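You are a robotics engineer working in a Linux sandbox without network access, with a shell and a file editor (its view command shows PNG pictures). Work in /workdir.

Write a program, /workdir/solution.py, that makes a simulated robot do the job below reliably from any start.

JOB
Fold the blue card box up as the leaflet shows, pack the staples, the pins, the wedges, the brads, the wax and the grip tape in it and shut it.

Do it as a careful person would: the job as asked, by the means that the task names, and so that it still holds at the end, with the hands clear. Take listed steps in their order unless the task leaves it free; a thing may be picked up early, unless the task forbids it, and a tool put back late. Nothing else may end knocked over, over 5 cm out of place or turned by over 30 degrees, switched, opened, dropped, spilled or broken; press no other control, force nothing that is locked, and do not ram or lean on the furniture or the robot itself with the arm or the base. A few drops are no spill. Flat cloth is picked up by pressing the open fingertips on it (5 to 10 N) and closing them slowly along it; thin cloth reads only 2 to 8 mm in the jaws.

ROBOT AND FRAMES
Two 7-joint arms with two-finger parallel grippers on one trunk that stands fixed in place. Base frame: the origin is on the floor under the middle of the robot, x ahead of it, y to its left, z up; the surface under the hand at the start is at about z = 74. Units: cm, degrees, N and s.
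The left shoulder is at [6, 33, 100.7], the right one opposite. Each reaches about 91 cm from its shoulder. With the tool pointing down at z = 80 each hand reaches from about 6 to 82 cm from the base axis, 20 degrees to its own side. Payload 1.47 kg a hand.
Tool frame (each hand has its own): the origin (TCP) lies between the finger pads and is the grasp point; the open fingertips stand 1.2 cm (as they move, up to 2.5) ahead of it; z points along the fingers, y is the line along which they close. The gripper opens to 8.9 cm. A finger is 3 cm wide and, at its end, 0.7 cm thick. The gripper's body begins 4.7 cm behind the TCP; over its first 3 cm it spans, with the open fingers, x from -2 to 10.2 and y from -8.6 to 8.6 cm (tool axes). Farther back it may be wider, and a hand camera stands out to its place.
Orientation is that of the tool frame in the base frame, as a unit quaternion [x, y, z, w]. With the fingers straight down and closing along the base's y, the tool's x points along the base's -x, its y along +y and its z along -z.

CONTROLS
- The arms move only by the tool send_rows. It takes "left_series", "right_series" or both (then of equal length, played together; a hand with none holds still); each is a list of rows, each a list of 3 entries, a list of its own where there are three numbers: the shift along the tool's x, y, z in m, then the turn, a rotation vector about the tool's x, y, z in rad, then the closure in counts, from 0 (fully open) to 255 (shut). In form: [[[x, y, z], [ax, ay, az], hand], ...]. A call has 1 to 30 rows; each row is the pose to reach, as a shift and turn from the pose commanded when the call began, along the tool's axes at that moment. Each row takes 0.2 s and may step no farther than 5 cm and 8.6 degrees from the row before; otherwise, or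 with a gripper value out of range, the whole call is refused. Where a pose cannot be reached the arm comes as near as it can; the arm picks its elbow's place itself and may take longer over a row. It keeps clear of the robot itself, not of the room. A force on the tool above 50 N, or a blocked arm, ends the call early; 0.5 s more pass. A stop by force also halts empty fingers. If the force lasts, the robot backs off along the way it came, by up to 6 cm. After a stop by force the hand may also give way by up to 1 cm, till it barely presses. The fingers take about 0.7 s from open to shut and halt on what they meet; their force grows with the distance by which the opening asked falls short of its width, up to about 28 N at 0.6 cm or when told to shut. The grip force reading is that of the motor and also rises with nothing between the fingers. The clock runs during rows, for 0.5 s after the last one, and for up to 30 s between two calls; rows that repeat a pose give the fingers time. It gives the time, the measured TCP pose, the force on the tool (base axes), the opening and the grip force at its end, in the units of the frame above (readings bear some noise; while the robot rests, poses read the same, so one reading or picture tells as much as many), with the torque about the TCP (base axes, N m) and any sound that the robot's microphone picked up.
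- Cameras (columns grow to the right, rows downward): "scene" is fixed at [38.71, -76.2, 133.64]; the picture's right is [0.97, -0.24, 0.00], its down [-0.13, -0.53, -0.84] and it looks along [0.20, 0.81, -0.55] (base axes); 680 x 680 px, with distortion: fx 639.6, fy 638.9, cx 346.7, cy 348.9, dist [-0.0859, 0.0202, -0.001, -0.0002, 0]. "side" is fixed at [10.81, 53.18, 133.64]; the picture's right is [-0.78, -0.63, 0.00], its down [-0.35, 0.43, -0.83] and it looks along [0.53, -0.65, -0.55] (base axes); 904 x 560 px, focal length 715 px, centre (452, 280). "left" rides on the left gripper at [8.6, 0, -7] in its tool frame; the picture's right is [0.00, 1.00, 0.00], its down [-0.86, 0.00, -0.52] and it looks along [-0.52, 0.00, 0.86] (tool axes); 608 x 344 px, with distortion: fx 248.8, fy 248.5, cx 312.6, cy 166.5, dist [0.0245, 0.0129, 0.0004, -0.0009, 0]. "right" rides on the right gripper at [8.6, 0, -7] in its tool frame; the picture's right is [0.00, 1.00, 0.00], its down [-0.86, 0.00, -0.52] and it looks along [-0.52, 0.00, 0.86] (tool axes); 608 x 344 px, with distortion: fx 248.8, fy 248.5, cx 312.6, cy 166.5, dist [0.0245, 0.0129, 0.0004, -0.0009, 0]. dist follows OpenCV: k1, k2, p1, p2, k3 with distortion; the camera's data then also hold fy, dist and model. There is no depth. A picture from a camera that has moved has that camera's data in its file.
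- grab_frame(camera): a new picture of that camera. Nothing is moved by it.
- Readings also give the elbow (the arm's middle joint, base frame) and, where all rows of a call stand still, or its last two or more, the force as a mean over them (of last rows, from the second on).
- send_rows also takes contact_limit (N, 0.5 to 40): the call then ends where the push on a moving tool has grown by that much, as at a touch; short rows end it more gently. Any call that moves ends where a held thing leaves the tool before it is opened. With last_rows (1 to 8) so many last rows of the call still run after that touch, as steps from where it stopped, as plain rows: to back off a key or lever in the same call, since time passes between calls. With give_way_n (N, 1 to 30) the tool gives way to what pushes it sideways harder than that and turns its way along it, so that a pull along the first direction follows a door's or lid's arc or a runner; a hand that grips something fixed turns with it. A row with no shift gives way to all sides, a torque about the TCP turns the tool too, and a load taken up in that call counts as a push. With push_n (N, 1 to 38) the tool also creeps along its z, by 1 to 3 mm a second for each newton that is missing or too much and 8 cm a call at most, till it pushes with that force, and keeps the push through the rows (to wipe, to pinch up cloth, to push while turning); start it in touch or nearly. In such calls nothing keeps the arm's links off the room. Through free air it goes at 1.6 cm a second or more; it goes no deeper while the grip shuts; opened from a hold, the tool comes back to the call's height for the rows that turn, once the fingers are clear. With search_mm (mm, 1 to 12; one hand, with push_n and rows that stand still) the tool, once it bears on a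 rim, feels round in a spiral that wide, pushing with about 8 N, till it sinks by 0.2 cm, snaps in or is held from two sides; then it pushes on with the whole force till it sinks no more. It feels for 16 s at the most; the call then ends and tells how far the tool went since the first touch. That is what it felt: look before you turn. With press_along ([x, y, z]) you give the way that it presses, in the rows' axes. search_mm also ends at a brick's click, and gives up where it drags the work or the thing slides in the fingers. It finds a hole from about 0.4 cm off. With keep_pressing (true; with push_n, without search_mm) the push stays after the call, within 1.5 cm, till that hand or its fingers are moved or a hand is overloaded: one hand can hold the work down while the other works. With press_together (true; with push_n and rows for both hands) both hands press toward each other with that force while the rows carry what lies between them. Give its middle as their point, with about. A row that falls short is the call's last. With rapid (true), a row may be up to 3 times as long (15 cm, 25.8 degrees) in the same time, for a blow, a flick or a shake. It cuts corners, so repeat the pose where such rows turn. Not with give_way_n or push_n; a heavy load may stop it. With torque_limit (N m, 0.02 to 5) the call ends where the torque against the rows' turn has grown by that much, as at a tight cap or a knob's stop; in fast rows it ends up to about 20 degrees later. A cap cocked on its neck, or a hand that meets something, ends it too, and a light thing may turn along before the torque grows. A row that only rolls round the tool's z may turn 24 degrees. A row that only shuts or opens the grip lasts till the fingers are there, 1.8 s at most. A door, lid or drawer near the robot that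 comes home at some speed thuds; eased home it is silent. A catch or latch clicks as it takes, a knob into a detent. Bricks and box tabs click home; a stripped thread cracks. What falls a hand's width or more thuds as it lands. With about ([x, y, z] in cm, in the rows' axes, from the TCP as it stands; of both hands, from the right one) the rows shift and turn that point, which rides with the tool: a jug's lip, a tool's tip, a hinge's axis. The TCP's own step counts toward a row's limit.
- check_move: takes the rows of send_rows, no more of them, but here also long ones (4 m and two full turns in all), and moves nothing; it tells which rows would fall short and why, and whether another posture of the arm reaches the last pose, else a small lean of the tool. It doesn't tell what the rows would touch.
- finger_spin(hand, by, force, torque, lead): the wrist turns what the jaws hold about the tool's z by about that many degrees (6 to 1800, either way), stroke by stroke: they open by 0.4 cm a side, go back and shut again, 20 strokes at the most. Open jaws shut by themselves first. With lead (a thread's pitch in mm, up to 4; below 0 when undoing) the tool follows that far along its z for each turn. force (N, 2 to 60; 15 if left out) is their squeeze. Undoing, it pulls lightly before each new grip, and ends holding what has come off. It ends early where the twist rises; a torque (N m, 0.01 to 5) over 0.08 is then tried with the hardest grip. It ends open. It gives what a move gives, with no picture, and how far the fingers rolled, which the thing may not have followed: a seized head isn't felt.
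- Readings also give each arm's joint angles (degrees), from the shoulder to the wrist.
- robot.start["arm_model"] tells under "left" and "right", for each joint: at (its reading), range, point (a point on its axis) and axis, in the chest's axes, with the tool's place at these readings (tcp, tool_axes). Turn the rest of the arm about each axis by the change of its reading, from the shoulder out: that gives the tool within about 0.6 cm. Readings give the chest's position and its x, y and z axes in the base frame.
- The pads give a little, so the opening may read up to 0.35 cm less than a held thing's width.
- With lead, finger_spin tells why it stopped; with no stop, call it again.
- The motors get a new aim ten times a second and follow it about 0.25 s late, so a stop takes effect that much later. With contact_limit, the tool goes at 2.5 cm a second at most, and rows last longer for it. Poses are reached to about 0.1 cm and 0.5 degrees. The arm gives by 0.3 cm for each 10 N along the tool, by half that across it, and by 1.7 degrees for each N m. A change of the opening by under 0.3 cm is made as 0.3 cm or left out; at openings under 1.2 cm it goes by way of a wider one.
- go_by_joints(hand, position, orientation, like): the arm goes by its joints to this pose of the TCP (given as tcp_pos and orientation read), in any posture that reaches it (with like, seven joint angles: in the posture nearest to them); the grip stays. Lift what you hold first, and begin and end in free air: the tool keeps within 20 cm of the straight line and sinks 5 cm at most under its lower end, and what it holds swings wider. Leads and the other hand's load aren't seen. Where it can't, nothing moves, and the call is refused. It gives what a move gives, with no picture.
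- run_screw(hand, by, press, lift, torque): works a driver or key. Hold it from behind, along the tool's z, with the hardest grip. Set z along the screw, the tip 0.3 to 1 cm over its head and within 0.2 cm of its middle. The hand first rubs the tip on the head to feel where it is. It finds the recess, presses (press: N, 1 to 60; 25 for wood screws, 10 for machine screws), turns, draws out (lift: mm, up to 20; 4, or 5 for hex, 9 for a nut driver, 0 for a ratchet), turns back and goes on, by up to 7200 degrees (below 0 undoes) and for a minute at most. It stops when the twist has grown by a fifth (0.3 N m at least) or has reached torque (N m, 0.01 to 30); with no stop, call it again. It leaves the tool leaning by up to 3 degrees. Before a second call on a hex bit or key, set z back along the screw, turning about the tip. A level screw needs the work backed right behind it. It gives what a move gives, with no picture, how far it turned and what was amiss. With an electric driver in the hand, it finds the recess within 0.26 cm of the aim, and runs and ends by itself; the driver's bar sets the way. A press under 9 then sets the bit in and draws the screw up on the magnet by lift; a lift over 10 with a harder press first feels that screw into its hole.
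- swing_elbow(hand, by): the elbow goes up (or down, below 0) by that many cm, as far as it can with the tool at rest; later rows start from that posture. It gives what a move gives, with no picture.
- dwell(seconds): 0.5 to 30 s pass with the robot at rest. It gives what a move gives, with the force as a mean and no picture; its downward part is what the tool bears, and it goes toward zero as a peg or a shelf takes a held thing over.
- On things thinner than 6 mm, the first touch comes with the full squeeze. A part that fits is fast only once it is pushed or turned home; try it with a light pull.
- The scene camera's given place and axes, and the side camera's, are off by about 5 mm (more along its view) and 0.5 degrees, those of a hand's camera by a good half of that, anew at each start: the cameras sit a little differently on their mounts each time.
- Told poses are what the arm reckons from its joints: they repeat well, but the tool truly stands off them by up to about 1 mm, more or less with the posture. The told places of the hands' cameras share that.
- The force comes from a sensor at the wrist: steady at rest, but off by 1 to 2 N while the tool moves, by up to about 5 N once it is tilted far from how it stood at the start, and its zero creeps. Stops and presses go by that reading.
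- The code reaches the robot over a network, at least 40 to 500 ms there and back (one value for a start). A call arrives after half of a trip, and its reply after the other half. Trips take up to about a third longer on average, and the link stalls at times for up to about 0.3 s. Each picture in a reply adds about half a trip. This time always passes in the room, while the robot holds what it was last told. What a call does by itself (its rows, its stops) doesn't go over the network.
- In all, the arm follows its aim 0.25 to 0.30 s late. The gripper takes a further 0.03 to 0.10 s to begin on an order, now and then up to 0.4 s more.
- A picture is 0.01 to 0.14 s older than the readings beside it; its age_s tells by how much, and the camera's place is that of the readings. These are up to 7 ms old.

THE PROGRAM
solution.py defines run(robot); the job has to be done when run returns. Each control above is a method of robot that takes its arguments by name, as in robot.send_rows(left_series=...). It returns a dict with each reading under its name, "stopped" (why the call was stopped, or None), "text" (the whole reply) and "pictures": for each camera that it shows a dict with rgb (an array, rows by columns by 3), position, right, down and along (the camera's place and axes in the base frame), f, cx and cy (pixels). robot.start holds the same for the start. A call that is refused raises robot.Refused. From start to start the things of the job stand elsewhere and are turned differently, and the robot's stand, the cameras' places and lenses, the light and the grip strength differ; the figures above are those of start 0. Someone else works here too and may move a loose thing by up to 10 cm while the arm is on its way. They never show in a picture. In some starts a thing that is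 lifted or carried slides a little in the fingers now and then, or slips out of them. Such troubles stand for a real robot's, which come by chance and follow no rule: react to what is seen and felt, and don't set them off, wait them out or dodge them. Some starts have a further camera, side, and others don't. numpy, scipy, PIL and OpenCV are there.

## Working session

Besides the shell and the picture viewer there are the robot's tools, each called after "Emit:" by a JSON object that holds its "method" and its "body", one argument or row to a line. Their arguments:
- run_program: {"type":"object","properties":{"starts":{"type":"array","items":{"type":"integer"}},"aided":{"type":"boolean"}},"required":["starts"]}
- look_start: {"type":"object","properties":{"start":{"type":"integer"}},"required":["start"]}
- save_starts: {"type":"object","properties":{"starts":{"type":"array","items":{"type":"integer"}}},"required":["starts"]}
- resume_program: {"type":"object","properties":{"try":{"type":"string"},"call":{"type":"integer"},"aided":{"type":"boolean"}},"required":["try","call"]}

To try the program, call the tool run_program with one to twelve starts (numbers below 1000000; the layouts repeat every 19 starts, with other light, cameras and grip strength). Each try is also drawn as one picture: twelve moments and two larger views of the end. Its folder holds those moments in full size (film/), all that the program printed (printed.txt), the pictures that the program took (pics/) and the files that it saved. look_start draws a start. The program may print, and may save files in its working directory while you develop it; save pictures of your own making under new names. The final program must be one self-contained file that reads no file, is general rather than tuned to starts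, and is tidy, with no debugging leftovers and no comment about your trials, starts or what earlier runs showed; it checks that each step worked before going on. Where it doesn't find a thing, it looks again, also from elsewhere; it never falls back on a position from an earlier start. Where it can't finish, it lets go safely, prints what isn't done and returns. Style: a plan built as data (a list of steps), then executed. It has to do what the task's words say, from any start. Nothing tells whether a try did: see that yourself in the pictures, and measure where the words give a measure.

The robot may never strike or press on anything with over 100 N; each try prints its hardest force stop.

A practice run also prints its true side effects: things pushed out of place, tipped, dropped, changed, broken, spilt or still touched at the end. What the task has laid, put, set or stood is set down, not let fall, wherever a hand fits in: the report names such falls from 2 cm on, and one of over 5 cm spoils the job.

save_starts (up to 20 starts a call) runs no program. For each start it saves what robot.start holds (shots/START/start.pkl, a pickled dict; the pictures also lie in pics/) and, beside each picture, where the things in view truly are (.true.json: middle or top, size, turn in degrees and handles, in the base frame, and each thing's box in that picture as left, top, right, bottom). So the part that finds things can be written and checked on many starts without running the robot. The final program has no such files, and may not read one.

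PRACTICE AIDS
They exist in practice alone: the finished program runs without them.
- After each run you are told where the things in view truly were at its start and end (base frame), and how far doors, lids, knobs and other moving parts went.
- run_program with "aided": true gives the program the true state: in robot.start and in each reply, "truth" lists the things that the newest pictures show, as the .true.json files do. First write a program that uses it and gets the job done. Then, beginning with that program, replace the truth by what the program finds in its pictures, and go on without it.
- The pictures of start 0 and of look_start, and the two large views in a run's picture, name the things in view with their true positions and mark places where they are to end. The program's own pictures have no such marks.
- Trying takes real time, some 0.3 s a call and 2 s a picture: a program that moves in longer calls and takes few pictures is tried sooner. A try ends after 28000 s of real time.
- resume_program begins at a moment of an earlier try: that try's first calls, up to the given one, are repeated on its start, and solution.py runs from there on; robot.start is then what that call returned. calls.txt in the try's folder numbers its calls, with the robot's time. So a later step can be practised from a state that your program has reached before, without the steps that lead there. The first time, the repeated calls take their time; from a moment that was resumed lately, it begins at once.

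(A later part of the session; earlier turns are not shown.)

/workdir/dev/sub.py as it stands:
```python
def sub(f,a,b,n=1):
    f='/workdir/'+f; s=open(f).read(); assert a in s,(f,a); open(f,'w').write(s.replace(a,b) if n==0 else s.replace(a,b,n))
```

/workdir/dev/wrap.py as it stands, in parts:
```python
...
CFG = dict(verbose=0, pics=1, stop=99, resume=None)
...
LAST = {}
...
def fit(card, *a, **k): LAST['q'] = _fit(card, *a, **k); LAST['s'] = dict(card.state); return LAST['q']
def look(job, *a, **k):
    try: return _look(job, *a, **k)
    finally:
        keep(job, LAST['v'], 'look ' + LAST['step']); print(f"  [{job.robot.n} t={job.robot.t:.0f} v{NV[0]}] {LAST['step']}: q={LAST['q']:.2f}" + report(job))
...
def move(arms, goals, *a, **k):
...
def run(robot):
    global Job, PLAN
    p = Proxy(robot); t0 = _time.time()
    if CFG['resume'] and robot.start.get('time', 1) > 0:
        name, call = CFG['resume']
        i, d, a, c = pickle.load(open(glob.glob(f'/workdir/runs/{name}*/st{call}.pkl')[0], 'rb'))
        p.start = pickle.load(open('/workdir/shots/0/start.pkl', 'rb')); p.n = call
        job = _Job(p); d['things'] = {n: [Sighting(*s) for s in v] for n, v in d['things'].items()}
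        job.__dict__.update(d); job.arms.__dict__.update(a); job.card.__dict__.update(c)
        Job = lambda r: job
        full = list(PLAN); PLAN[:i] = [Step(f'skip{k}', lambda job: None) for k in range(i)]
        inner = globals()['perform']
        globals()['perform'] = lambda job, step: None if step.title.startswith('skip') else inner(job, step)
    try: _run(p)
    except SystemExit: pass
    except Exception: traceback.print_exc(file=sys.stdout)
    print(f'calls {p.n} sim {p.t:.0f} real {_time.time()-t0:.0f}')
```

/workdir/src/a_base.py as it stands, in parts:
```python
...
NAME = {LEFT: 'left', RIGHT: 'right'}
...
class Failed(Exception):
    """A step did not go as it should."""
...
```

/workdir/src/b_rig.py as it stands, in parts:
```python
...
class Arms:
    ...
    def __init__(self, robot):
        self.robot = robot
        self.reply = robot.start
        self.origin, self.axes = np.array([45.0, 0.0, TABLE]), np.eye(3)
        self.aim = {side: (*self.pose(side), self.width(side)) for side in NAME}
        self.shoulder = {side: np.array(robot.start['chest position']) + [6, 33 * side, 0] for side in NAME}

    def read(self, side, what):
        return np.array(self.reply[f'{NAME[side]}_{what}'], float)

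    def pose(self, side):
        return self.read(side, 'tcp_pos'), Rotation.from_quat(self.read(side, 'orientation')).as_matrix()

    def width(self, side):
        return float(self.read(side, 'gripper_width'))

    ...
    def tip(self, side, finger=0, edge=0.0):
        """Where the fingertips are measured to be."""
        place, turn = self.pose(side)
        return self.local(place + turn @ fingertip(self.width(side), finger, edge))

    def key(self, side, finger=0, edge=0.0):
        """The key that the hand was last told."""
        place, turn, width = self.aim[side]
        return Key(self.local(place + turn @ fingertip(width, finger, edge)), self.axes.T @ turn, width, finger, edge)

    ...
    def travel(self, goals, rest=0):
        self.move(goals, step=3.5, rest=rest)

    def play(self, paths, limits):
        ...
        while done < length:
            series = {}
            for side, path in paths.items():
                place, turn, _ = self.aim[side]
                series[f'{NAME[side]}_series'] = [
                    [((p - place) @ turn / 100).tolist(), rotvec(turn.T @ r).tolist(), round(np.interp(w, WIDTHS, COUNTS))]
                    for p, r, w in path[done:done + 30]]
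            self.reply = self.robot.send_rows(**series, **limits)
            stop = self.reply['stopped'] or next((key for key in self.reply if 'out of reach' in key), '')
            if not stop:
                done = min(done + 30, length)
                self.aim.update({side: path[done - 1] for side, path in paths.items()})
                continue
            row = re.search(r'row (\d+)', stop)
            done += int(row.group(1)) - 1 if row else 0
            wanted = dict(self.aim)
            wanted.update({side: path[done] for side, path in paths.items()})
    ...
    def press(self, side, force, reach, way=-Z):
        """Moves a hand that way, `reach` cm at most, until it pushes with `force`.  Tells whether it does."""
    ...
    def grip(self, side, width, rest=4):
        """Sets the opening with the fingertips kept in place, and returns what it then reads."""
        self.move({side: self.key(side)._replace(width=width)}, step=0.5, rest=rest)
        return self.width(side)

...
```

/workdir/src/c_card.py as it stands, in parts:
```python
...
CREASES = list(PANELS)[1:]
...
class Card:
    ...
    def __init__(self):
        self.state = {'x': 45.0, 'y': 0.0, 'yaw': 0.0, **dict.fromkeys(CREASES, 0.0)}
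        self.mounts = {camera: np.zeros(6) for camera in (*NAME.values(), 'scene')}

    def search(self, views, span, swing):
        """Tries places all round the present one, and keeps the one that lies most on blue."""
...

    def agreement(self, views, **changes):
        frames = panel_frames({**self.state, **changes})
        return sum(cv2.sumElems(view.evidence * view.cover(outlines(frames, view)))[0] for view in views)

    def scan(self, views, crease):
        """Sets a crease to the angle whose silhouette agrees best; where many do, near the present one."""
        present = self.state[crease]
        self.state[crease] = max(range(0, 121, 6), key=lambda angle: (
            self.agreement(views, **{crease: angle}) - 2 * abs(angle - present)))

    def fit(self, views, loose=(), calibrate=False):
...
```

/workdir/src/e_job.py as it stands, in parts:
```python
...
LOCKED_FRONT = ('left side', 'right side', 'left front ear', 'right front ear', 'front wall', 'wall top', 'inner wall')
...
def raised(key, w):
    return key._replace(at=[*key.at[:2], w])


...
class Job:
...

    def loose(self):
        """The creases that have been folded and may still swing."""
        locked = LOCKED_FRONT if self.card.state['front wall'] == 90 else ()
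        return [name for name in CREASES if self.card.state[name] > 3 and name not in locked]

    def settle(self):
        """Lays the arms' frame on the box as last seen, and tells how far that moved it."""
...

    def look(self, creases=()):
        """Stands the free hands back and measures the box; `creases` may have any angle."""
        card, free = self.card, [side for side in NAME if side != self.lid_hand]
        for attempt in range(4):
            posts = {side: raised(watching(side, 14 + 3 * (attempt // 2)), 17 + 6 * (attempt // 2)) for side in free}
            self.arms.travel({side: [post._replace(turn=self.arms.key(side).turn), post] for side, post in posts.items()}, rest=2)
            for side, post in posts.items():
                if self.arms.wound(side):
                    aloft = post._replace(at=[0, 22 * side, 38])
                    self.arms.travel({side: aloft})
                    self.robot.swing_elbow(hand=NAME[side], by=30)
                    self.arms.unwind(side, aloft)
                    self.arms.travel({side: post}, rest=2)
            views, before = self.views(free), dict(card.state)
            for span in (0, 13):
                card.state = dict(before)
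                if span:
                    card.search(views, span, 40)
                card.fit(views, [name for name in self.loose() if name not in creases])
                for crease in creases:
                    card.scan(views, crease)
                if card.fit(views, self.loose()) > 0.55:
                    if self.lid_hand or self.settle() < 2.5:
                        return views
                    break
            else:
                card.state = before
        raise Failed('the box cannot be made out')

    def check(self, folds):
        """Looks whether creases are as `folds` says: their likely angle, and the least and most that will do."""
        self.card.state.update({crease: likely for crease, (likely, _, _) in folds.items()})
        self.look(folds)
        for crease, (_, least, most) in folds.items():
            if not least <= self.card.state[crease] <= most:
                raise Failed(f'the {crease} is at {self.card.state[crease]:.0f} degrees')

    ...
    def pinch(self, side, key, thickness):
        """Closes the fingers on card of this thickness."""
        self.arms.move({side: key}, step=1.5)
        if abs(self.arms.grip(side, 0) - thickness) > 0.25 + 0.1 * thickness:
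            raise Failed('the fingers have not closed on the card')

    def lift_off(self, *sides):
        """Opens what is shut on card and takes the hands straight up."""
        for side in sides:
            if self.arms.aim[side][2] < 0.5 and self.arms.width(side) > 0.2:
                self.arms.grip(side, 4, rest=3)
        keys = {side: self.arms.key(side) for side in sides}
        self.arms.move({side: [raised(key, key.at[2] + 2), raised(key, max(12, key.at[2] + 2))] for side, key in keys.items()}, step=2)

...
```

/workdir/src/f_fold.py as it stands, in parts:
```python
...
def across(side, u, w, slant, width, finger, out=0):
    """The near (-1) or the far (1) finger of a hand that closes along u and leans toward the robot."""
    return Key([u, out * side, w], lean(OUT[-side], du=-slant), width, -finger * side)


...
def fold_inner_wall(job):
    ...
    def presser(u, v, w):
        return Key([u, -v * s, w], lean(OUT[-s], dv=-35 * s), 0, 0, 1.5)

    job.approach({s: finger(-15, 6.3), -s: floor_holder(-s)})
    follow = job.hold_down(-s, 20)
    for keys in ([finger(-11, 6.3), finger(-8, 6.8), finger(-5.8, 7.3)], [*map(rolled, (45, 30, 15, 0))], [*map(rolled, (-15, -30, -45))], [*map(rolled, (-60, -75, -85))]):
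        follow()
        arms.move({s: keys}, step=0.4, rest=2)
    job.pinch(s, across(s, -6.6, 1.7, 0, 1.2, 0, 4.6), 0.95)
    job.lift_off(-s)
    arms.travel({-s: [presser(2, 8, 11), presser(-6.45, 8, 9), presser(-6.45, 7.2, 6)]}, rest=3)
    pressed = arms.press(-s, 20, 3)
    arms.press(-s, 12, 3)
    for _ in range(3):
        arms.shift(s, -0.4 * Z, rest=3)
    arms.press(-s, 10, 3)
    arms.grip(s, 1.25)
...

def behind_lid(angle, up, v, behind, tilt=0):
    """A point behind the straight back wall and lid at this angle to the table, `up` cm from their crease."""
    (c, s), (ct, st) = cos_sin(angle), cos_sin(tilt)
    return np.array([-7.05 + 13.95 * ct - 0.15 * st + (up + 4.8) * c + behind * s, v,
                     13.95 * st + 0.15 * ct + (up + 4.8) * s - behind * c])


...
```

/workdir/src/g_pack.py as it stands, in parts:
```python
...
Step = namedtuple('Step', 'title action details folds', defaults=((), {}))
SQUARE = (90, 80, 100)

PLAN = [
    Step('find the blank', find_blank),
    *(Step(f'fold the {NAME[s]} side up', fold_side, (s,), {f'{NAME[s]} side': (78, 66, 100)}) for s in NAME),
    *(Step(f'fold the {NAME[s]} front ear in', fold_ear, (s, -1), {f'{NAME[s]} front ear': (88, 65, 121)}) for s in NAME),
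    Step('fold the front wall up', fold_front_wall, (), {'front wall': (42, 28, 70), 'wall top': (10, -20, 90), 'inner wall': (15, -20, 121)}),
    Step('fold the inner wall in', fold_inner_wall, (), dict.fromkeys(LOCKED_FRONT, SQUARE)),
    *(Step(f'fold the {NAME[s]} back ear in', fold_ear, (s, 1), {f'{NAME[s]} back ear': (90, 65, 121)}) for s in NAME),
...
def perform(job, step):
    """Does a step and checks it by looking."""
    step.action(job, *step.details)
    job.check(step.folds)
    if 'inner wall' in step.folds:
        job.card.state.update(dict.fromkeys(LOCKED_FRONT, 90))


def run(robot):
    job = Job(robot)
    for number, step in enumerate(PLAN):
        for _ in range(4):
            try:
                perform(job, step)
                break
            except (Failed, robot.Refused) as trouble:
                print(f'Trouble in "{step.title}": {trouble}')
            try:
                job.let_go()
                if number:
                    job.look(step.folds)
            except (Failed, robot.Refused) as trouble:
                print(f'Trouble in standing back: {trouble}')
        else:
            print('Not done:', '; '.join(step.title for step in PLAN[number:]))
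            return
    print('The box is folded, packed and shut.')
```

Emit:
{"method": "resume_program", "body": {
  "try": "050_start18",
  "call": 171,
  "aided": true
}}

```text
start 18: the program ran to its end; ended at 407 s after 57 calls; force stops 0; side effects: none; picture: runs/052_start18/film.png
truly, at the start (base frame, cm): blue card box middle [35.9, 5.8, 74.1], turned -81.0 degrees; staples middle [65.2, 27.6, 74.9], turned -96.0 degrees; blue card box inside top [36.1, 5.9, 74.3], turned -81.0 degrees; pins middle [24.7, -12.1, 74.9], turned 166.0 degrees; wedges middle [45.4, 32.0, 74.9], turned 92.0 degrees; brads middle [38.1, -12.4, 74.9], turned 160.0 degrees; wax middle [51.5, -9.4, 74.9], turned -179.0 degrees; grip tape middle [25.8, 34.4, 74.9], turned 151.0 degrees; blue card box right side middle [37.7, -5.1, 74.1], turned to 0.0 degrees (shut 90.0, open 0.0); blue card box right back ear middle [46.8, -3.5, 74.1], turned to 0.0 degrees (shut 90.0, open 0.0); blue card box left back ear middle [43.2, 18.3, 74.1], turned to 0.0 degrees (shut 90.0, open 0.0); blue card box right front ear middle [28.3, -6.6, 74.1], turned to -0.0 degrees (shut 90.0, open 0.0); blue card box left side middle [34.1, 16.8, 74.1], turned to 0.0 degrees (shut 90.0, open 0.0); blue card box back wall middle [45.1, 7.4, 74.1], turned to -0.0 degrees (shut 90.0, open 0.0); blue card box left lid wing middle [52.4, 18.7, 74.1], turned to 0.0 degrees (shut 90.0, open 0.0); blue card box front wall middle [26.7, 4.3, 74.1], turned to -0.0 degrees (shut 90.0, open 0.0)
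truly, at the end (base frame, cm): blue card box middle [36.8, 6.1, 74.2], turned -80.0 degrees; staples middle [65.2, 27.6, 74.9], turned -96.0 degrees; blue card box inside top [37.0, 6.1, 74.3], turned -80.0 degrees; pins middle [24.7, -12.1, 74.9], turned 166.0 degrees; wedges middle [45.4, 32.0, 74.9], turned 92.0 degrees; brads middle [38.1, -12.4, 74.9], turned 160.0 degrees; wax middle [51.5, -9.4, 74.9], turned -179.0 degrees; grip tape middle [25.8, 34.4, 74.9], turned 151.0 degrees; blue card box left side middle [35.4, 14.7, 76.6], turned to 89.5 degrees (shut 90.0, open 0.0); blue card box right side middle [38.3, -2.4, 76.6], turned to 89.5 degrees (shut 90.0, open 0.0); blue card box left back ear middle [44.5, 16.2, 76.5], turned to -0.4 degrees (shut 90.0, open 0.0); blue card box right back ear middle [47.4, -0.9, 76.5], turned to -0.5 degrees (shut 90.0, open 0.0); blue card box left front ear middle [29.4, 10.7, 76.6], turned to 89.6 degrees (shut 90.0, open 0.0); blue card box right front ear middle [31.3, -0.6, 76.6], turned to 89.6 degrees (shut 90.0, open 0.0); blue card box wall top middle [30.3, 5.0, 78.9], turned to 91.0 degrees (shut 90.0, open 0.0); blue card box inner wall middle [30.7, 5.1, 76.6], turned to 88.1 degrees (shut 90.0, open 0.0)
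truly, parts that move: blue card box right side turns from 90 (shut) to 0 (open) degrees: 0 at the start, 0 to 89.5 on the way, 89.5 at the end; blue card box right back ear turns from 90 (shut) to 0 (open) degrees: 0 at the start, -0.5 to 0 on the way, -0.5 at the end; blue card box left back ear turns from 90 (shut) to 0 (open) degrees: 0 at the start, -0.5 to 0 on the way, -0.4 at the end; blue card box right front ear turns from 90 (shut) to 0 (open) degrees: -0 at the start, -0 to 90.1 on the way, 89.6 at the end; blue card box left side turns from 90 (shut) to 0 (open) degrees: 0 at the start, 0 to 89.5 on the way, 89.5 at the end; blue card box back wall turns from 90 (shut) to 0 (open) degrees: -0 at the start, -0.5 to 0.2 on the way, -0.5 at the end; blue card box left lid wing turns from 90 (shut) to 0 (open) degrees: 0 at the start, 0 to 0.1 on the way, 0.1 at the end; blue card box front wall turns from 90 (shut) to 0 (open) degrees: -0 at the start, -0 to 90.8 on the way, 89.4 at the end
 0
   heard[205] click, click
    #205 fold_inner_wall:876 l [-6.55  4.58  1.58] d[ 0.05 -0.02  0.68] F[-2.  5. 20.] w0.96 r [-6.15 -5.95  5.97] d[0.3  0.02 1.09] F[-4. -4. 24.] w0.00
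      t11 fw=90 wt=80 iw=101 ls=89 lfe=90 rs=89 rfe=90 box [0.1 0.2 0.2] 0
    #207 fold_inner_wall:876 l [-6.53  4.56  1.54] d[ 0.07 -0.04  1.04] F[-4.  8. 28.] w0.96 r [-6.14 -5.95  5.95] d[0.31 0.02 1.07] F[-3. -4. 24.] w0.00
      t12 fw=90 wt=81 iw=99 ls=89 lfe=90 rs=89 rfe=90 box [0.1 0.2 0.1] 0
    #209 fold_inner_wall:877 l [-6.51  4.55  1.46] d[ 0.09 -0.05  0.96] F[-3.  8. 26.] w0.96 r [-6.13 -5.94  5.87] d[0.32 0.03 1.38] F[-6. -6. 31.] w0.00
      t13 fw=90 wt=88 iw=93 ls=89 lfe=90 rs=89 rfe=90 box [0.1 0.2 0.1] 0
    #211 fold_inner_wall:877 l [-6.5   4.55  1.43] d[ 0.1  -0.05  0.93] F[-3.  7. 25.] w0.96 r [-6.1  -5.95  5.84] d[0.35 0.02 1.5 ] F[-7. -7. 35.] w0.00
      t14 fw=90 wt=91 iw=90 ls=89 lfe=90 rs=89 rfe=90 box [0.1 0.2 0.1] 0
    #213 fold_inner_wall:878 l [-6.65  4.6   0.53] d[-0.05 -0.    0.03] F[1. 0. 1.] w1.29 r [-6.04 -5.96  5.82] d[0.41 0.02 1.48] F[-6. -6. 34.] w0.00
      t15 fw=91 wt=92 iw=89 ls=90 lfe=90 rs=90 rfe=90 box [0.1 0.2 0.1] 0
    #215 fold_inner_wall:879 l [-6.63  4.61  0.53] d[-0.03  0.01  0.03] F[2. 1. 2.] w0.96 r [-6.04 -5.93  5.82] d[0.41 0.04 1.48] F[-6. -6. 34.] w0.00
      t16 fw=90 wt=92 iw=88 ls=90 lfe=90 rs=90 rfe=90 box [0.1 0.3 0.1] 0
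    #217 fold_inner_wall:880 l [-6.66  4.58  0.53] d[-0.06 -0.02  0.03] F[-1.  0.  2.] w0.93 r [-6.47 -5.99  6.8 ] d[-0.02 -0.02 -0.06] F[ 0. -0. -0.] w0.00
      t17 fw=90 wt=93 iw=88 ls=90 lfe=90 rs=90 rfe=90 box [-0.1  0.1  0.2] 0
    #219 fold_inner_wall:881 l [-6.59  4.66  0.48] d[ 0.01  0.06 -0.02] F[-0.  1.  0.] w3.92 r [-6.49 -5.97  6.8 ] d[-0.04  0.   -0.06] F[ 0. -0. -0.] w0.00
      t18 fw=89 wt=91 iw=88 ls=90 lfe=90 rs=90 rfe=90 box [-0.2  0.1  0.2] 0
    #221 fold_inner_wall:882 l [-6.59  4.66  0.48] d[ 0.01  0.06 -0.02] F[-0.  1.  0.] w3.92 r [ -4.03 -12.83  14.87] d[-0.03 -0.06  0.01] F[ 0. -0. -0.] w0.00
      t19 fw=89 wt=91 iw=88 ls=90 lfe=90 rs=90 rfe=90 box [-0.2  0.1  0.2] 0
    #223 lift_off:683 l [-6.64  4.61 12.02] d[-0.04  0.01  0.02] F[-0.  0.  0.] w3.92 r [ -4.03 -12.78  14.84] d[-0.03 -0.01 -0.02] F[ 0.  0. -0.] w0.00
    #225 look:586 l [ 2.94 13.99 16.97] d[-0.06 -0.01 -0.03] F[-0.  1.  0.] w0.00 r [  3.08 -14.01  16.98] d[ 0.08 -0.01 -0.02] F[ 0. -0. -0.] w0.00
  [228 t=407 v2] inner wall in: q=0.85 err(0.1,0.1,-1) wt=96/91 ls=96/90
calls 228 sim 407 real 111
```

```bash
cd /workdir && grep -E "^      t|^  \[|fold_inner|fold_front|heard|Troub|pinch|peel|push" runs/052*/printed.txt | cut -c1-170 | tail -42 | head -24
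```

```text
    #182 fold_inner_wall:869 l [-7.8   4.58  5.42] d[-0.09 -0.02  0.03] F[-2.  0.  1.] w5.40 r [ 5.27 -0.34  0.57] d[0.27 0.16 1.01] F[-3. -3. 17.] w0.00
      t1 fw=88 wt=5 iw=38 lfe=89 rs=82 box [0.1 0.1 0.2] 0
    #184 fold_inner_wall:869 l [-5.06  4.54  4.31] d[-0.01 -0.06  0.22] F[-2. -0.  4.] w4.77 r [ 5.21 -0.37  0.57] d[0.3  0.17 1.01] F[-3. -2. 17.] w0.00
      t2 fw=91 wt=15 iw=79 ls=82 lfe=92 rs=82 box [0.1 0.1 0.1] 0
    #186 fold_inner_wall:869 l [-5.28  4.51  2.7 ] d[ 0.27 -0.09  0.58] F[ 2.  4. 14.] w3.77 r [ 5.18 -0.38  0.57] d[0.3  0.17 1.01] F[-2. -2. 17.] w0.00
      t3 fw=89 wt=17 iw=109 ls=83 lfe=90 rs=83 box [0.  0.1 0.1] 0
    #188 fold_inner_wall:869 l [-5.99  4.37  2.31] d[ 0.61 -0.23  0.6 ] F[10.  3. 10.] w2.55 r [ 5.1  -0.36  0.6 ] d[0.22 0.19 1.04] F[-4. -3. 18.] w0.00
      t4 fw=89 wt=34 iw=115 ls=85 lfe=90 rs=85 box [-0.1 -0.   0.1] 0
    #190 pinch:673 l [-6.25  4.39  2.18] d[ 0.35 -0.21  0.48] F[ 3. -0.  8.] w2.07 r [ 5.1  -0.36  0.6 ] d[0.22 0.19 1.04] F[-4. -2. 18.] w0.00
    #191 pinch:674 l [-6.64  4.48  1.86] d[-0.04 -0.12  0.16] F[-2. -2.  6.] w1.07 r [ 5.13 -0.35  0.6 ] d[0.25 0.2  1.04] F[-3. -2. 17.] w0.00
    #193 fold_inner_wall:872 l [-6.61  4.56  1.79] d[-0.01 -0.04  0.09] F[-1.  1.  6.] w0.93 r [-6.46 -5.98  6.8 ] d[-0.01 -0.01 -0.06] F[ 0. -0. -1.] w0.00
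      t5 fw=90 wt=59 iw=120 ls=88 lfe=90 rs=88 rfe=90 box [0.  0.1 0.2] 0
    #195 fold_inner_wall:873 l [-6.61  4.56  1.79] d[-0.01 -0.04  0.09] F[-1.  1.  6.] w0.93 r [-6.47 -6.01  6.21] d[-0.02 -0.03  0.12] F[-1. -1.  4.] w0.00
      t6 fw=90 wt=60 iw=120 ls=88 lfe=90 rs=88 rfe=90 box [0.  0.1 0.2] 0
    #197 fold_inner_wall:873 l [-6.6   4.57  1.79] d[ 0.   -0.03  0.09] F[-0.  1.  5.] w0.93 r [-6.45 -6.01  6.18] d[ 0.   -0.03  0.69] F[-6. -3. 18.] w0.00
      t7 fw=90 wt=60 iw=119 ls=88 lfe=90 rs=88 rfe=90 box [0.  0.1 0.1] 0
    #199 fold_inner_wall:874 l [-6.6   4.57  1.78] d[ 0.   -0.03  0.08] F[0. 1. 5.] w0.93 r [-6.32 -5.97  6.11] d[ 0.13 -0.    1.08] F[-7. -4. 26.] w0.00
      t8 fw=90 wt=61 iw=119 ls=88 lfe=90 rs=88 rfe=90 box [0.  0.1 0.1] 0
    #201 fold_inner_wall:874 l [-6.58  4.57  1.77] d[ 0.02 -0.03  0.07] F[0. 1. 5.] w0.93 r [-6.3  -5.97  6.1 ] d[0.15 0.   1.22] F[-8. -5. 29.] w0.00
      t9 fw=90 wt=62 iw=118 ls=88 lfe=90 rs=88 rfe=90 box [0.1 0.2 0.1] 0
    #203 fold_inner_wall:876 l [-6.56  4.59  1.72] d[ 0.04 -0.01  0.42] F[-2.  4. 12.] w0.93 r [-6.25 -5.96  6.07] d[0.2  0.01 1.19] F[-7. -5. 28.] w0.00
      t10 fw=90 wt=66 iw=113 ls=88 lfe=90 rs=88 rfe=90 box [0.1 0.2 0.1] 0
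   heard[205] click, click
    #205 fold_inner_wall:876 l [-6.55  4.58  1.58] d[ 0.05 -0.02  0.68] F[-2.  5. 20.] w0.96 r [-6.15 -5.95  5.97] d[0.3  0.02 1.09] F[-4. -4. 24.] w0.00
```

```bash
cd /workdir && cat > /tmp/e.py <<'EOF'
exec(open('/workdir/dev/sub.py').read())
s=open('src/f_fold.py').read()
a=s.index("    job.pinch(s, across(s, -6.6, 1.7, 0, 1.2, 0, 4.6), 0.95)"); b=s.index('def behind_lid(')
s=s[:a]+'''    arms.move({s: across(s, -6.6, 1.7, 0, 1.2, 0, 4.6)}, rest=2)
    arms.grip(s, 0)
    job.lift_off(-s)
    arms.travel({-s: [presser(2, 8, 11), presser(-6.45, 8, 9), presser(-6.45, 7.2, 6)]}, rest=3)
    arms.sounds = ''
    if not arms.press(-s, 26, 2.5):
        raise Failed('the front wall is not under the fingers')
    arms.press(s, 28, 1.3)
    arms.press(-s, 10, 0.8)
    if 'click' not in arms.sounds:
        arms.grip(s, 1.3)
        arms.move({s: raised(arms.key(s), 2.3)}, rest=2)
        arms.grip(s, 0)
        arms.press(s, 36, 1.9)
    arms.move({-s: presser(-6.45, 7.2, 6), s: raised(arms.key(s), arms.tip(s)[2])}, step=0.5, rest=1)
    arms.grip(s, 4)
    arms.travel({-s: presser(-4, 14, 14)})
    job.lift_off(s)


'''+s[b:]
open('src/f_fold.py','w').write(s)
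sub('src/b_rig.py', "        self.reply = robot.start\n", "        self.reply, self.sounds = robot.start, ''\n")
sub('src/b_rig.py', "            stop = self.reply['stopped'] or", "            self.sounds += str(self.reply.get('heard', ''))\n            stop = self.reply['stopped'] or")
sub('src/c_card.py', '''    def scan(self, views, crease):
        """Sets a crease to the angle whose silhouette agrees best; where many do, near the present one."""
        present = self.state[crease]
        self.state[crease] = max(range(0, 121, 6), key=lambda angle: (
            self.agreement(views, **{crease: angle}) - 2 * abs(angle - present)))
''', '''    def scan(self, views, likely):
        """Gives creases the angles whose silhouette agrees best, starting from the `likely` and the present ones."""
        guesses = [dict(likely), {crease: self.state[crease] for crease in likely}]
        for guess in guesses:
            for crease, start in list(guess.items()):
                guess[crease] = max(range(0, 121, 6), key=lambda angle: (
                    self.agreement(views, {**guess, crease: angle}) - 2 * abs(angle - start)))
        self.state.update(max(guesses, key=lambda guess: (
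            self.agreement(views, guess) - 2 * sum(abs(guess[crease] - likely[crease]) for crease in likely))))

    def loose(self):
        """The creases that have been folded and may still swing."""
        return [name for name in CREASES if self.state[name] > 3 and name not in self.locked]
''')
sub('src/c_card.py', "def agreement(self, views, **changes):", "def agreement(self, views, changes):")
sub('src/c_card.py', "        self.mounts = {camera: np.zeros(6) for camera in (*NAME.values(), 'scene')}\n", "        self.mounts = {camera: np.zeros(6) for camera in (*NAME.values(), 'scene')}\n        self.locked = ()\n")
sub('src/e_job.py', '''    def loose(self):
        """The creases that have been folded and may still swing."""
        locked = LOCKED_FRONT if self.card.state['front wall'] == 90 else ()
        return [name for name in CREASES if self.card.state[name] > 3 and name not in locked]

''', '')
sub('src/e_job.py', '''    def look(self, creases=()):
        """Stands the free hands back and measures the box; `creases` may have any angle."""
''', '''    def look(self, likely):
        """Stands the free hands back and measures the box; the creases in `likely` may have any angle."""
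''')
sub('src/e_job.py', '''                card.state = dict(before)
                if span:
                    card.search(views, span, 40)
                card.fit(views, [name for name in self.loose() if name not in creases])
                for crease in creases:
                    card.scan(views, crease)
                if card.fit(views, self.loose()) > 0.55:
''', '''                card.state = {**before, **likely}
                if span:
                    card.search(views, span, 40)
                card.fit(views, [name for name in card.loose() if name not in likely])
                card.state.update({crease: before[crease] for crease in likely})
                card.scan(views, likely)
                if card.fit(views, card.loose()) > 0.55:
''')
sub('src/e_job.py', '''        self.card.state.update({crease: likely for crease, (likely, _, _) in folds.items()})
        self.look(folds)
''', '''        self.look({crease: likely for crease, (likely, _, _) in folds.items()})
''')
sub('src/g_pack.py', "dict.fromkeys(LOCKED_FRONT, SQUARE)),", "{'front wall': (90, 78, 102), 'wall top': (90, 0, 180), 'inner wall': (90, 0, 180)}),")
sub('src/g_pack.py', "SQUARE = (90, 80, 100)\n", "")
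sub('src/g_pack.py', '''    if 'inner wall' in step.folds:
        job.card.state.update(dict.fromkeys(LOCKED_FRONT, 90))
''', '''    if step.action is fold_inner_wall:
        job.card.locked = LOCKED_FRONT
        job.card.state.update(dict.fromkeys(LOCKED_FRONT, 90))
''')
sub('src/g_pack.py', "job.look(step.folds)", "job.look({crease: job.card.state[crease] for crease in step.folds})")
sub('src/g_pack.py', "(78, 66, 100)", "(84, 70, 100)")
sub('dev/wrap.py', "        Job = lambda r: job\n", """        Job = lambda r: job
        if 'locked' not in c and job.card.state['front wall'] == 90: job.card.locked = LOCKED_FRONT
        if CFG.get('at'):
            p.n = CFG['at']; job.arms.reply = robot.start; job.arms.aim = {s: (*job.arms.pose(s), job.arms.width(s)) for s in NAME}; LAST['step'] = 'relook'
            job.look({crease: job.card.state[crease] for crease in PLAN[i].folds})
""")
EOF
python3 /tmp/e.py; dev/b "verbose=2, both=1, resume=('050_start18',171), at=228, stop=7, tries=1, trace=['fold_inner_wall'], cams=['scene'], focus=[-6,0,5], show=['left side','right side','front wall','wall top','inner wall','left front ear','right front ear']"
```

```text
(no output)
```

Emit:
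{"method": "resume_program", "body": {
  "try": "051_start18",
  "call": 57,
  "aided": true
}}

```text
start 18: the program ran to its end; ended at 177 s after 41 calls; force stops 0; side effects: none; picture: runs/053_start18/film.png
truly, at the start (base frame, cm): blue card box middle [35.9, 5.8, 74.1], turned -81.0 degrees; staples middle [65.2, 27.6, 74.9], turned -96.0 degrees; blue card box inside top [36.1, 5.9, 74.3], turned -81.0 degrees; pins middle [24.7, -12.1, 74.9], turned 166.0 degrees; wedges middle [45.4, 32.0, 74.9], turned 92.0 degrees; brads middle [38.1, -12.4, 74.9], turned 160.0 degrees; wax middle [51.5, -9.4, 74.9], turned -179.0 degrees; grip tape middle [25.8, 34.4, 74.9], turned 151.0 degrees; blue card box right side middle [37.7, -5.1, 74.1], turned to 0.0 degrees (shut 90.0, open 0.0); blue card box right back ear middle [46.8, -3.5, 74.1], turned to 0.0 degrees (shut 90.0, open 0.0); blue card box left back ear middle [43.2, 18.3, 74.1], turned to 0.0 degrees (shut 90.0, open 0.0); blue card box right front ear middle [28.3, -6.6, 74.1], turned to -0.0 degrees (shut 90.0, open 0.0); blue card box left side middle [34.1, 16.8, 74.1], turned to 0.0 degrees (shut 90.0, open 0.0); blue card box back wall middle [45.1, 7.4, 74.1], turned to -0.0 degrees (shut 90.0, open 0.0); blue card box left lid wing middle [52.4, 18.7, 74.1], turned to 0.0 degrees (shut 90.0, open 0.0); blue card box front wall middle [26.7, 4.3, 74.1], turned to -0.0 degrees (shut 90.0, open 0.0)
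truly, at the end (base frame, cm): blue card box middle [36.1, 5.9, 74.2], turned -80.0 degrees; staples middle [65.2, 27.6, 74.9], turned -96.0 degrees; blue card box inside top [36.3, 6.0, 74.3], turned -80.0 degrees; pins middle [24.7, -12.1, 74.9], turned 166.0 degrees; wedges middle [45.4, 32.0, 74.9], turned 92.0 degrees; brads middle [38.1, -12.4, 74.9], turned 160.0 degrees; wax middle [51.5, -9.4, 74.9], turned -179.0 degrees; grip tape middle [25.8, 34.4, 74.9], turned 151.0 degrees; blue card box left side middle [34.7, 14.7, 76.6], turned to 84.0 degrees (shut 90.0, open 0.0); blue card box left back ear middle [43.8, 16.3, 76.5], turned to -0.6 degrees (shut 90.0, open 0.0); blue card box right side middle [38.0, -5.0, 74.2], turned to 0.1 degrees (shut 90.0, open 0.0); blue card box right back ear middle [47.1, -3.4, 74.2], turned to 0.1 degrees (shut 90.0, open 0.0); blue card box left front ear middle [25.3, 13.2, 76.5], turned to -0.6 degrees (shut 90.0, open 0.0); blue card box right front ear middle [28.6, -6.5, 74.2], turned to -0.0 degrees (shut 90.0, open 0.0); blue card box back wall middle [45.3, 7.5, 74.2], turned to 0.0 degrees (shut 90.0, open 0.0); blue card box right lid wing middle [56.0, -0.9, 74.2], turned to -0.0 degrees (shut 90.0, open 0.0)
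truly, parts that move: blue card box right side turns from 90 (shut) to 0 (open) degrees: 0 at the start, 0 to 0.1 on the way, 0.1 at the end; blue card box right back ear turns from 90 (shut) to 0 (open) degrees: 0 at the start, 0 to 0.1 on the way, 0.1 at the end; blue card box left back ear turns from 90 (shut) to 0 (open) degrees: 0 at the start, -13.4 to 0.1 on the way, -0.6 at the end; blue card box right front ear turns from 90 (shut) to 0 (open) degrees: -0 at the start, -0 to -0 on the way, -0 at the end; blue card box left side turns from 90 (shut) to 0 (open) degrees: 0 at the start, 0 to 140.9 on the way, 84 at the end; blue card box back wall turns from 90 (shut) to 0 (open) degrees: -0 at the start, -0 to 0.1 on the way, 0 at the end; blue card box left lid wing turns from 90 (shut) to 0 (open) degrees: 0 at the start, 0 to 0 on the way, 0 at the end; blue card box front wall turns from 90 (shut) to 0 (open) degrees: -0 at the start, -0 to -0 on the way, -0 at the end
] F[-1. -0.  1.] w3.51 r [ 5.07 -0.41  0.59] d[0.15 0.14 0.85] F[-4. -2. 16.] w0.00
      t3 fw=0 wt=-0 iw=-0 ls=84 lfe=-1 box [0.  0.2 0.1] 0
    #248 fold_inner_wall:873 l [-6.59  4.55  1.72] d[ 0.01 -0.05  0.01] F[-0.  0.  0.] w1.18 r [ 5.06 -0.41  0.59] d[0.15 0.15 0.85] F[-4. -2. 16.] w0.00
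      t4 fw=0 wt=-0 iw=-0 ls=84 lfe=-1 box [0.  0.2 0.1] 0
    #250 fold_inner_wall:874 l [-6.63  4.56  1.72] d[-0.03 -0.04  0.02] F[-0. -0. -0.] w1.18 r [ 5.06 -0.41  0.59] d[0.15 0.15 0.85] F[-4. -2. 16.] w0.00
      t5 fw=0 wt=-0 iw=-0 ls=84 lfe=-1 box [0.  0.2 0.1] 0
    #252 fold_inner_wall:875 l [-6.66  4.6   1.69] d[-0.06 -0.   -0.01] F[-1. -0. -0.] w0.00 r [ 5.07 -0.41  0.59] d[0.16 0.15 0.85] F[-4. -2. 16.] w0.00
      t6 fw=0 wt=-0 iw=-0 ls=84 lfe=-1 box [0.  0.2 0.1] 0
    #254 lift_off:687 l [-6.63  4.6   1.67] d[-0.03  0.   -0.03] F[-0. -0. -0.] w0.00 r [ 4.88 -0.58 11.99] d[-0.03 -0.02 -0.01] F[-0. -0. -0.] w0.00
    #255 fold_inner_wall:877 l [-6.63  4.62  1.68] d[-0.03  0.02 -0.02] F[-1.  0. -0.] w0.00 r [-6.47 -5.98  6.86] d[-0.02 -0.01 -0.  ] F[ 0. -0. -1.] w0.00
      t7 fw=-0 wt=-0 iw=-0 ls=84 lfe=-1 rs=0 rfe=-0 box [-0.1  0.1  0.2] 0
    #257 fold_inner_wall:879 l [-6.63  4.6   1.68] d[-0.03  0.   -0.02] F[-1.  0.  0.] w0.00 r [-6.49 -6.01  5.86] d[-0.04 -0.04 -0.  ] F[ 0. -0. -0.] w0.00
      t8 fw=-0 wt=-0 iw=-0 ls=84 lfe=-1 rs=0 rfe=-0 box [-0.1  0.1  0.2] 0
    #259 fold_inner_wall:879 l [-6.63  4.6   1.68] d[-0.03  0.   -0.02] F[-1.  0. -0.] w0.00 r [-6.42 -6.01  4.85] d[ 0.03 -0.04 -0.02] F[ 0. -0. -0.] w0.00
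      t9 fw=-0 wt=-0 iw=-0 ls=84 lfe=-1 rs=0 rfe=-0 box [-0.1  0.1  0.2] 0
    #261 fold_inner_wall:879 l [-6.63  4.6   1.68] d[-0.03  0.   -0.02] F[-1.  0.  0.] w0.00 r [-6.49 -5.94  4.39] d[-0.04  0.04  0.03] F[-0. -0. -0.] w0.00
      t10 fw=-0 wt=-0 iw=-0 ls=84 lfe=-1 rs=0 rfe=-0 box [-0.1  0.1  0.2] 0
Trouble in "fold the inner wall in": the front wall is not under the fingers
    #263 let_go:708 l [-6.63  4.6   1.68] d[-0.03  0.   -0.02] F[-1.  0.  0.] w0.00 r [-6.51 -9.97 19.03] d[-0.06  0.02  0.03] F[ 0. -0. -0.] w0.00
    #264 let_go:708 l [-6.67  4.62 19.04] d[-0.07  0.02  0.04] F[-0.  0.  0.] w0.00 r [-6.49 -9.96 18.99] d[-0.04  0.03 -0.01] F[ 0. -0.  0.] w0.00
    #266 look:591 l [ 2.99 14.   17.03] d[-0.01  0.    0.03] F[-0.  1.  0.] w0.00 r [  3.02 -14.02  17.  ] d[ 0.02 -0.02 -0.  ] F[0. 0. 0.] w0.00
  [269 t=177 v3] inner wall in: q=0.57 err(0.2,-0.1,-0) ls=81/84 lfe=81/-1 rs=112/0 rfe=85/-0
calls 269 sim 177 real 66
```

```bash
cd /workdir && head -3 runs/051*/calls.txt | cut -c1-100; tail -2 runs/051*/calls.txt | cut -c1-100; ls runs | tail -2
```

```text
1 3.9 s go_by_joints
2 7.7 s go_by_joints
3 9.9 s send_rows
227 404.8 s grab_frame
228 404.9 s grab_frame
052_start18
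053_start18
```

Emit:
{"method": "resume_program", "body": {
  "try": "051_start18",
  "call": 228,
  "aided": true
}}

```text
start 18: the program ran to its end; ended at 477 s after 50 calls; force stops 0; side effects: none; picture: runs/054_start18/film.png
truly, at the start (base frame, cm): blue card box middle [35.9, 5.8, 74.1], turned -81.0 degrees; staples middle [65.2, 27.6, 74.9], turned -96.0 degrees; blue card box inside top [36.1, 5.9, 74.3], turned -81.0 degrees; pins middle [24.7, -12.1, 74.9], turned 166.0 degrees; wedges middle [45.4, 32.0, 74.9], turned 92.0 degrees; brads middle [38.1, -12.4, 74.9], turned 160.0 degrees; wax middle [51.5, -9.4, 74.9], turned -179.0 degrees; grip tape middle [25.8, 34.4, 74.9], turned 151.0 degrees; blue card box right side middle [37.7, -5.1, 74.1], turned to 0.0 degrees (shut 90.0, open 0.0); blue card box right back ear middle [46.8, -3.5, 74.1], turned to 0.0 degrees (shut 90.0, open 0.0); blue card box left back ear middle [43.2, 18.3, 74.1], turned to 0.0 degrees (shut 90.0, open 0.0); blue card box right front ear middle [28.3, -6.6, 74.1], turned to -0.0 degrees (shut 90.0, open 0.0); blue card box left side middle [34.1, 16.8, 74.1], turned to 0.0 degrees (shut 90.0, open 0.0); blue card box back wall middle [45.1, 7.4, 74.1], turned to -0.0 degrees (shut 90.0, open 0.0); blue card box left lid wing middle [52.4, 18.7, 74.1], turned to 0.0 degrees (shut 90.0, open 0.0); blue card box front wall middle [26.7, 4.3, 74.1], turned to -0.0 degrees (shut 90.0, open 0.0)
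truly, at the end (base frame, cm): blue card box middle [37.2, 6.0, 74.2], turned -81.0 degrees; staples middle [65.2, 27.6, 74.9], turned -96.0 degrees; blue card box inside top [37.4, 6.0, 74.3], turned -81.0 degrees; pins middle [24.7, -12.1, 74.9], turned 166.0 degrees; wedges middle [45.4, 32.0, 74.9], turned 92.0 degrees; brads middle [38.1, -12.4, 74.9], turned 160.0 degrees; wax middle [51.5, -9.4, 74.9], turned -179.0 degrees; grip tape middle [25.8, 34.4, 74.9], turned 151.0 degrees; blue card box right side middle [38.6, -2.6, 76.6], turned to 89.3 degrees (shut 90.0, open 0.0); blue card box left side middle [35.8, 14.5, 76.6], turned to 89.3 degrees (shut 90.0, open 0.0); blue card box right back ear middle [47.8, -1.1, 76.5], turned to -0.4 degrees (shut 90.0, open 0.0); blue card box left back ear middle [45.0, 16.0, 76.5], turned to -0.4 degrees (shut 90.0, open 0.0); blue card box right front ear middle [31.6, -0.8, 76.6], turned to 89.6 degrees (shut 90.0, open 0.0); blue card box left front ear middle [29.8, 10.6, 76.6], turned to 89.6 degrees (shut 90.0, open 0.0); blue card box wall top middle [30.7, 4.9, 79.0], turned to 89.0 degrees (shut 90.0, open 0.0); blue card box inner wall middle [31.1, 5.0, 76.6], turned to 90.2 degrees (shut 90.0, open 0.0)
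truly, parts that move: blue card box right side turns from 90 (shut) to 0 (open) degrees: 0 at the start, 0 to 89.3 on the way, 89.3 at the end; blue card box right back ear turns from 90 (shut) to 0 (open) degrees: 0 at the start, -0.5 to 0 on the way, -0.4 at the end; blue card box left back ear turns from 90 (shut) to 0 (open) degrees: 0 at the start, -0.5 to 0 on the way, -0.4 at the end; blue card box right front ear turns from 90 (shut) to 0 (open) degrees: -0 at the start, -0 to 90.1 on the way, 89.6 at the end; blue card box left side turns from 90 (shut) to 0 (open) degrees: 0 at the start, 0 to 89.3 on the way, 89.3 at the end; blue card box back wall turns from 90 (shut) to 0 (open) degrees: -0 at the start, -0 to 0.5 on the way, 0.1 at the end; blue card box left lid wing turns from 90 (shut) to 0 (open) degrees: 0 at the start, 0 to 0.1 on the way, 0.1 at the end; blue card box front wall turns from 90 (shut) to 0 (open) degrees: -0 at the start, -0 to 90.7 on the way, 89.4 at the end
d[-0.    0.04  0.  ] F[-0.  1. -1.] w0.00 r [-6.61 -4.62  1.67] d[-0.01 -0.02 -0.03] F[ 0. -0.  1.] w0.93
      t7 fw=90 wt=60 iw=119 ls=88 lfe=90 rs=88 rfe=90 box [-0.1 -0.3  0.2] 0
    #257 fold_inner_wall:879 l [-6.38  5.97  6.12] d[ 0.07 -0.    0.26] F[-3.  5. 11.] w0.00 r [-6.62 -4.62  1.65] d[-0.02 -0.02 -0.05] F[ 1. -1.  0.] w0.93
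      t8 fw=90 wt=60 iw=119 ls=88 lfe=90 rs=88 rfe=90 box [-0.1 -0.3  0.1] 0
    #259 fold_inner_wall:879 l [-6.3   5.92  6.05] d[ 0.15 -0.06  0.75] F[-8. 11. 30.] w0.00 r [-6.6  -4.66  1.63] d[-0.   -0.06 -0.07] F[ 2. -2.  0.] w0.93
      t9 fw=90 wt=67 iw=113 ls=88 lfe=90 rs=88 rfe=90 box [-0.  -0.4  0.1] 0
   heard[261] click, click
    #261 fold_inner_wall:881 l [-6.22  5.92  5.92] d[ 0.23 -0.05  0.61] F[-3.  8. 22.] w0.00 r [-6.58 -4.59  1.32] d[0.02 0.01 0.69] F[-4. -8. 21.] w0.96
      t10 fw=90 wt=81 iw=99 ls=89 lfe=90 rs=89 rfe=90 box [-0.  -0.4  0.1] 0
    #263 fold_inner_wall:881 l [-6.2   5.93  5.91] d[ 0.25 -0.04  0.6 ] F[-3.  8. 21.] w0.00 r [-6.54 -4.52  1.12] d[0.06 0.08 0.72] F[-4. -7. 22.] w0.96
      t11 fw=90 wt=82 iw=98 ls=89 lfe=90 rs=89 rfe=90 box [-0.  -0.4  0.2] 0
    #265 fold_inner_wall:882 l [-6.14  5.9   5.8 ] d[ 0.31 -0.07  0.88] F[-7. 14. 36.] w0.00 r [-6.54 -4.55  1.03] d[0.06 0.05 0.63] F[-3. -6. 18.] w0.96
      t12 fw=90 wt=90 iw=91 ls=89 lfe=90 rs=89 rfe=90 box [-0.  -0.4  0.1] 0
    #267 fold_inner_wall:888 l [-6.47  5.97  6.78] d[-0.02 -0.   -0.08] F[ 0.  1. -1.] w0.00 r [-6.61 -4.54  1.03] d[-0.01  0.06 -0.  ] F[0. 1. 3.] w0.96
      t13 fw=90 wt=90 iw=90 ls=89 lfe=90 rs=89 rfe=90 box [-0.  -0.4  0.2] 0
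    #269 fold_inner_wall:889 l [-6.46  5.95  6.79] d[-0.01 -0.02 -0.07] F[ 0.  1. -1.] w0.00 r [-6.62 -4.58  1.02] d[-0.02  0.02 -0.01] F[ 0. -0.  0.] w3.96
      t14 fw=89 wt=89 iw=90 ls=89 lfe=90 rs=89 rfe=90 box [-0.1 -0.4  0.2] 0
    #271 fold_inner_wall:890 l [-3.97 12.68 14.86] d[ 0.03 -0.09  0.  ] F[-1.  2.  0.] w0.00 r [-6.62 -4.58  1.02] d[-0.02  0.02 -0.01] F[0. 0. 0.] w3.96
      t15 fw=89 wt=89 iw=90 ls=89 lfe=90 rs=89 rfe=90 box [-0.1 -0.4  0.2] 0
    #273 lift_off:687 l [-3.98 12.69 14.85] d[ 0.02 -0.09 -0.01] F[-0.  2. -0.] w0.00 r [-6.64 -4.56 11.98] d[-0.04  0.04 -0.02] F[ 0. -0. -0.] w3.96
    #275 look:591 l [ 3.02 14.03 17.  ] d[ 0.02  0.03 -0.  ] F[-0.  1. -0.] w0.00 r [  3.04 -14.01  17.03] d[ 0.04 -0.01  0.03] F[ 0. -0.  0.] w0.00
  [278 t=476 v3] inner wall in: q=0.91 err(0.2,0.1,-0) fw=88 wt=91/89 ls=90/89 lfe=76/90 rs=84/89 rfe=80/90
calls 278 sim 476 real 71
```

```bash
cd /workdir && grep -E "^      t|^  \[|fold_inner|fold_front|heard|Troub|pinch|peel|push" runs/054*/printed.txt | cut -c1-170 | head -16
```

```text
  [232 t=406 v1] relook: q=0.62 err(0.1,0.1,-1) fw=79 wt=26/38 iw=0/72 ls=86/84 lfe=81/84 rs=80/85 rfe=85/84
    #242 fold_inner_wall:873 l [5.21 0.38 0.56] d[ 0.21 -0.12  0.78] F[-4.  4. 16.] w0.00 r [-7.69 -4.64  5.42] d[ 0.02 -0.04  0.03] F[ 0.  1. -0.] w5.40
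      t1 fw=53 wt=38 iw=72 ls=84 rfe=84 box [ 0.  -0.2  0.1] 0
    #244 fold_inner_wall:873 l [5.22 0.41 0.57] d[ 0.31 -0.15  0.8 ] F[-2.  3. 15.] w0.00 r [-5.13 -4.58  4.16] d[-0.08  0.02  0.06] F[-2.  0.  1.] w4.88
      t2 fw=82 wt=37 iw=71 ls=83 rs=83 rfe=88 box [ 0.  -0.3  0.1] 0
    #246 fold_inner_wall:873 l [5.14 0.44 0.57] d[ 0.33 -0.17  0.8 ] F[-2.  3. 15.] w0.00 r [-5.56 -4.62  2.16] d[-0.01 -0.02  0.04] F[1. 1. 1.] w3.51
      t3 fw=88 wt=44 iw=94 ls=85 rs=85 rfe=89 box [-0.1 -0.3  0.1] 0
    #248 fold_inner_wall:873 l [5.03 0.41 0.55] d[ 0.22 -0.21  0.77] F[-4.  2. 16.] w0.00 r [-6.45 -4.53  1.78] d[0.15 0.07 0.07] F[6. 1. 1.] w1.55
      t4 fw=90 wt=56 iw=113 ls=87 rs=87 rfe=90 box [-0.2 -0.2  0.1] 0
    #250 fold_inner_wall:874 l [5.03 0.41 0.55] d[ 0.22 -0.21  0.77] F[-4.  2. 15.] w0.00 r [-6.57 -4.56  1.71] d[0.03 0.04 0.01] F[3. 2. 0.] w1.26
      t5 fw=90 wt=56 iw=117 ls=88 rs=88 rfe=90 box [-0.2 -0.2  0.1] 0
    #252 fold_inner_wall:875 l [5.03 0.4  0.55] d[ 0.22 -0.21  0.77] F[-3.  2. 15.] w0.00 r [-6.71 -4.56  1.68] d[-0.11  0.04 -0.02] F[-0. -0.  3.] w0.93
      t6 fw=90 wt=59 iw=120 ls=88 rs=88 rfe=90 box [-0.2 -0.2  0.1] 0
    #255 fold_inner_wall:877 l [-6.45  6.01  6.86] d[-0.    0.04  0.  ] F[-0.  1. -1.] w0.00 r [-6.61 -4.62  1.67] d[-0.01 -0.02 -0.03] F[ 0. -0.  1.] w0.93
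      t7 fw=90 wt=60 iw=119 ls=88 lfe=90 rs=88 rfe=90 box [-0.1 -0.3  0.2] 0
    #257 fold_inner_wall:879 l [-6.38  5.97  6.12] d[ 0.07 -0.    0.26] F[-3.  5. 11.] w0.00 r [-6.62 -4.62  1.65] d[-0.02 -0.02 -0.05] F[ 1. -1.  0.] w0.93
```

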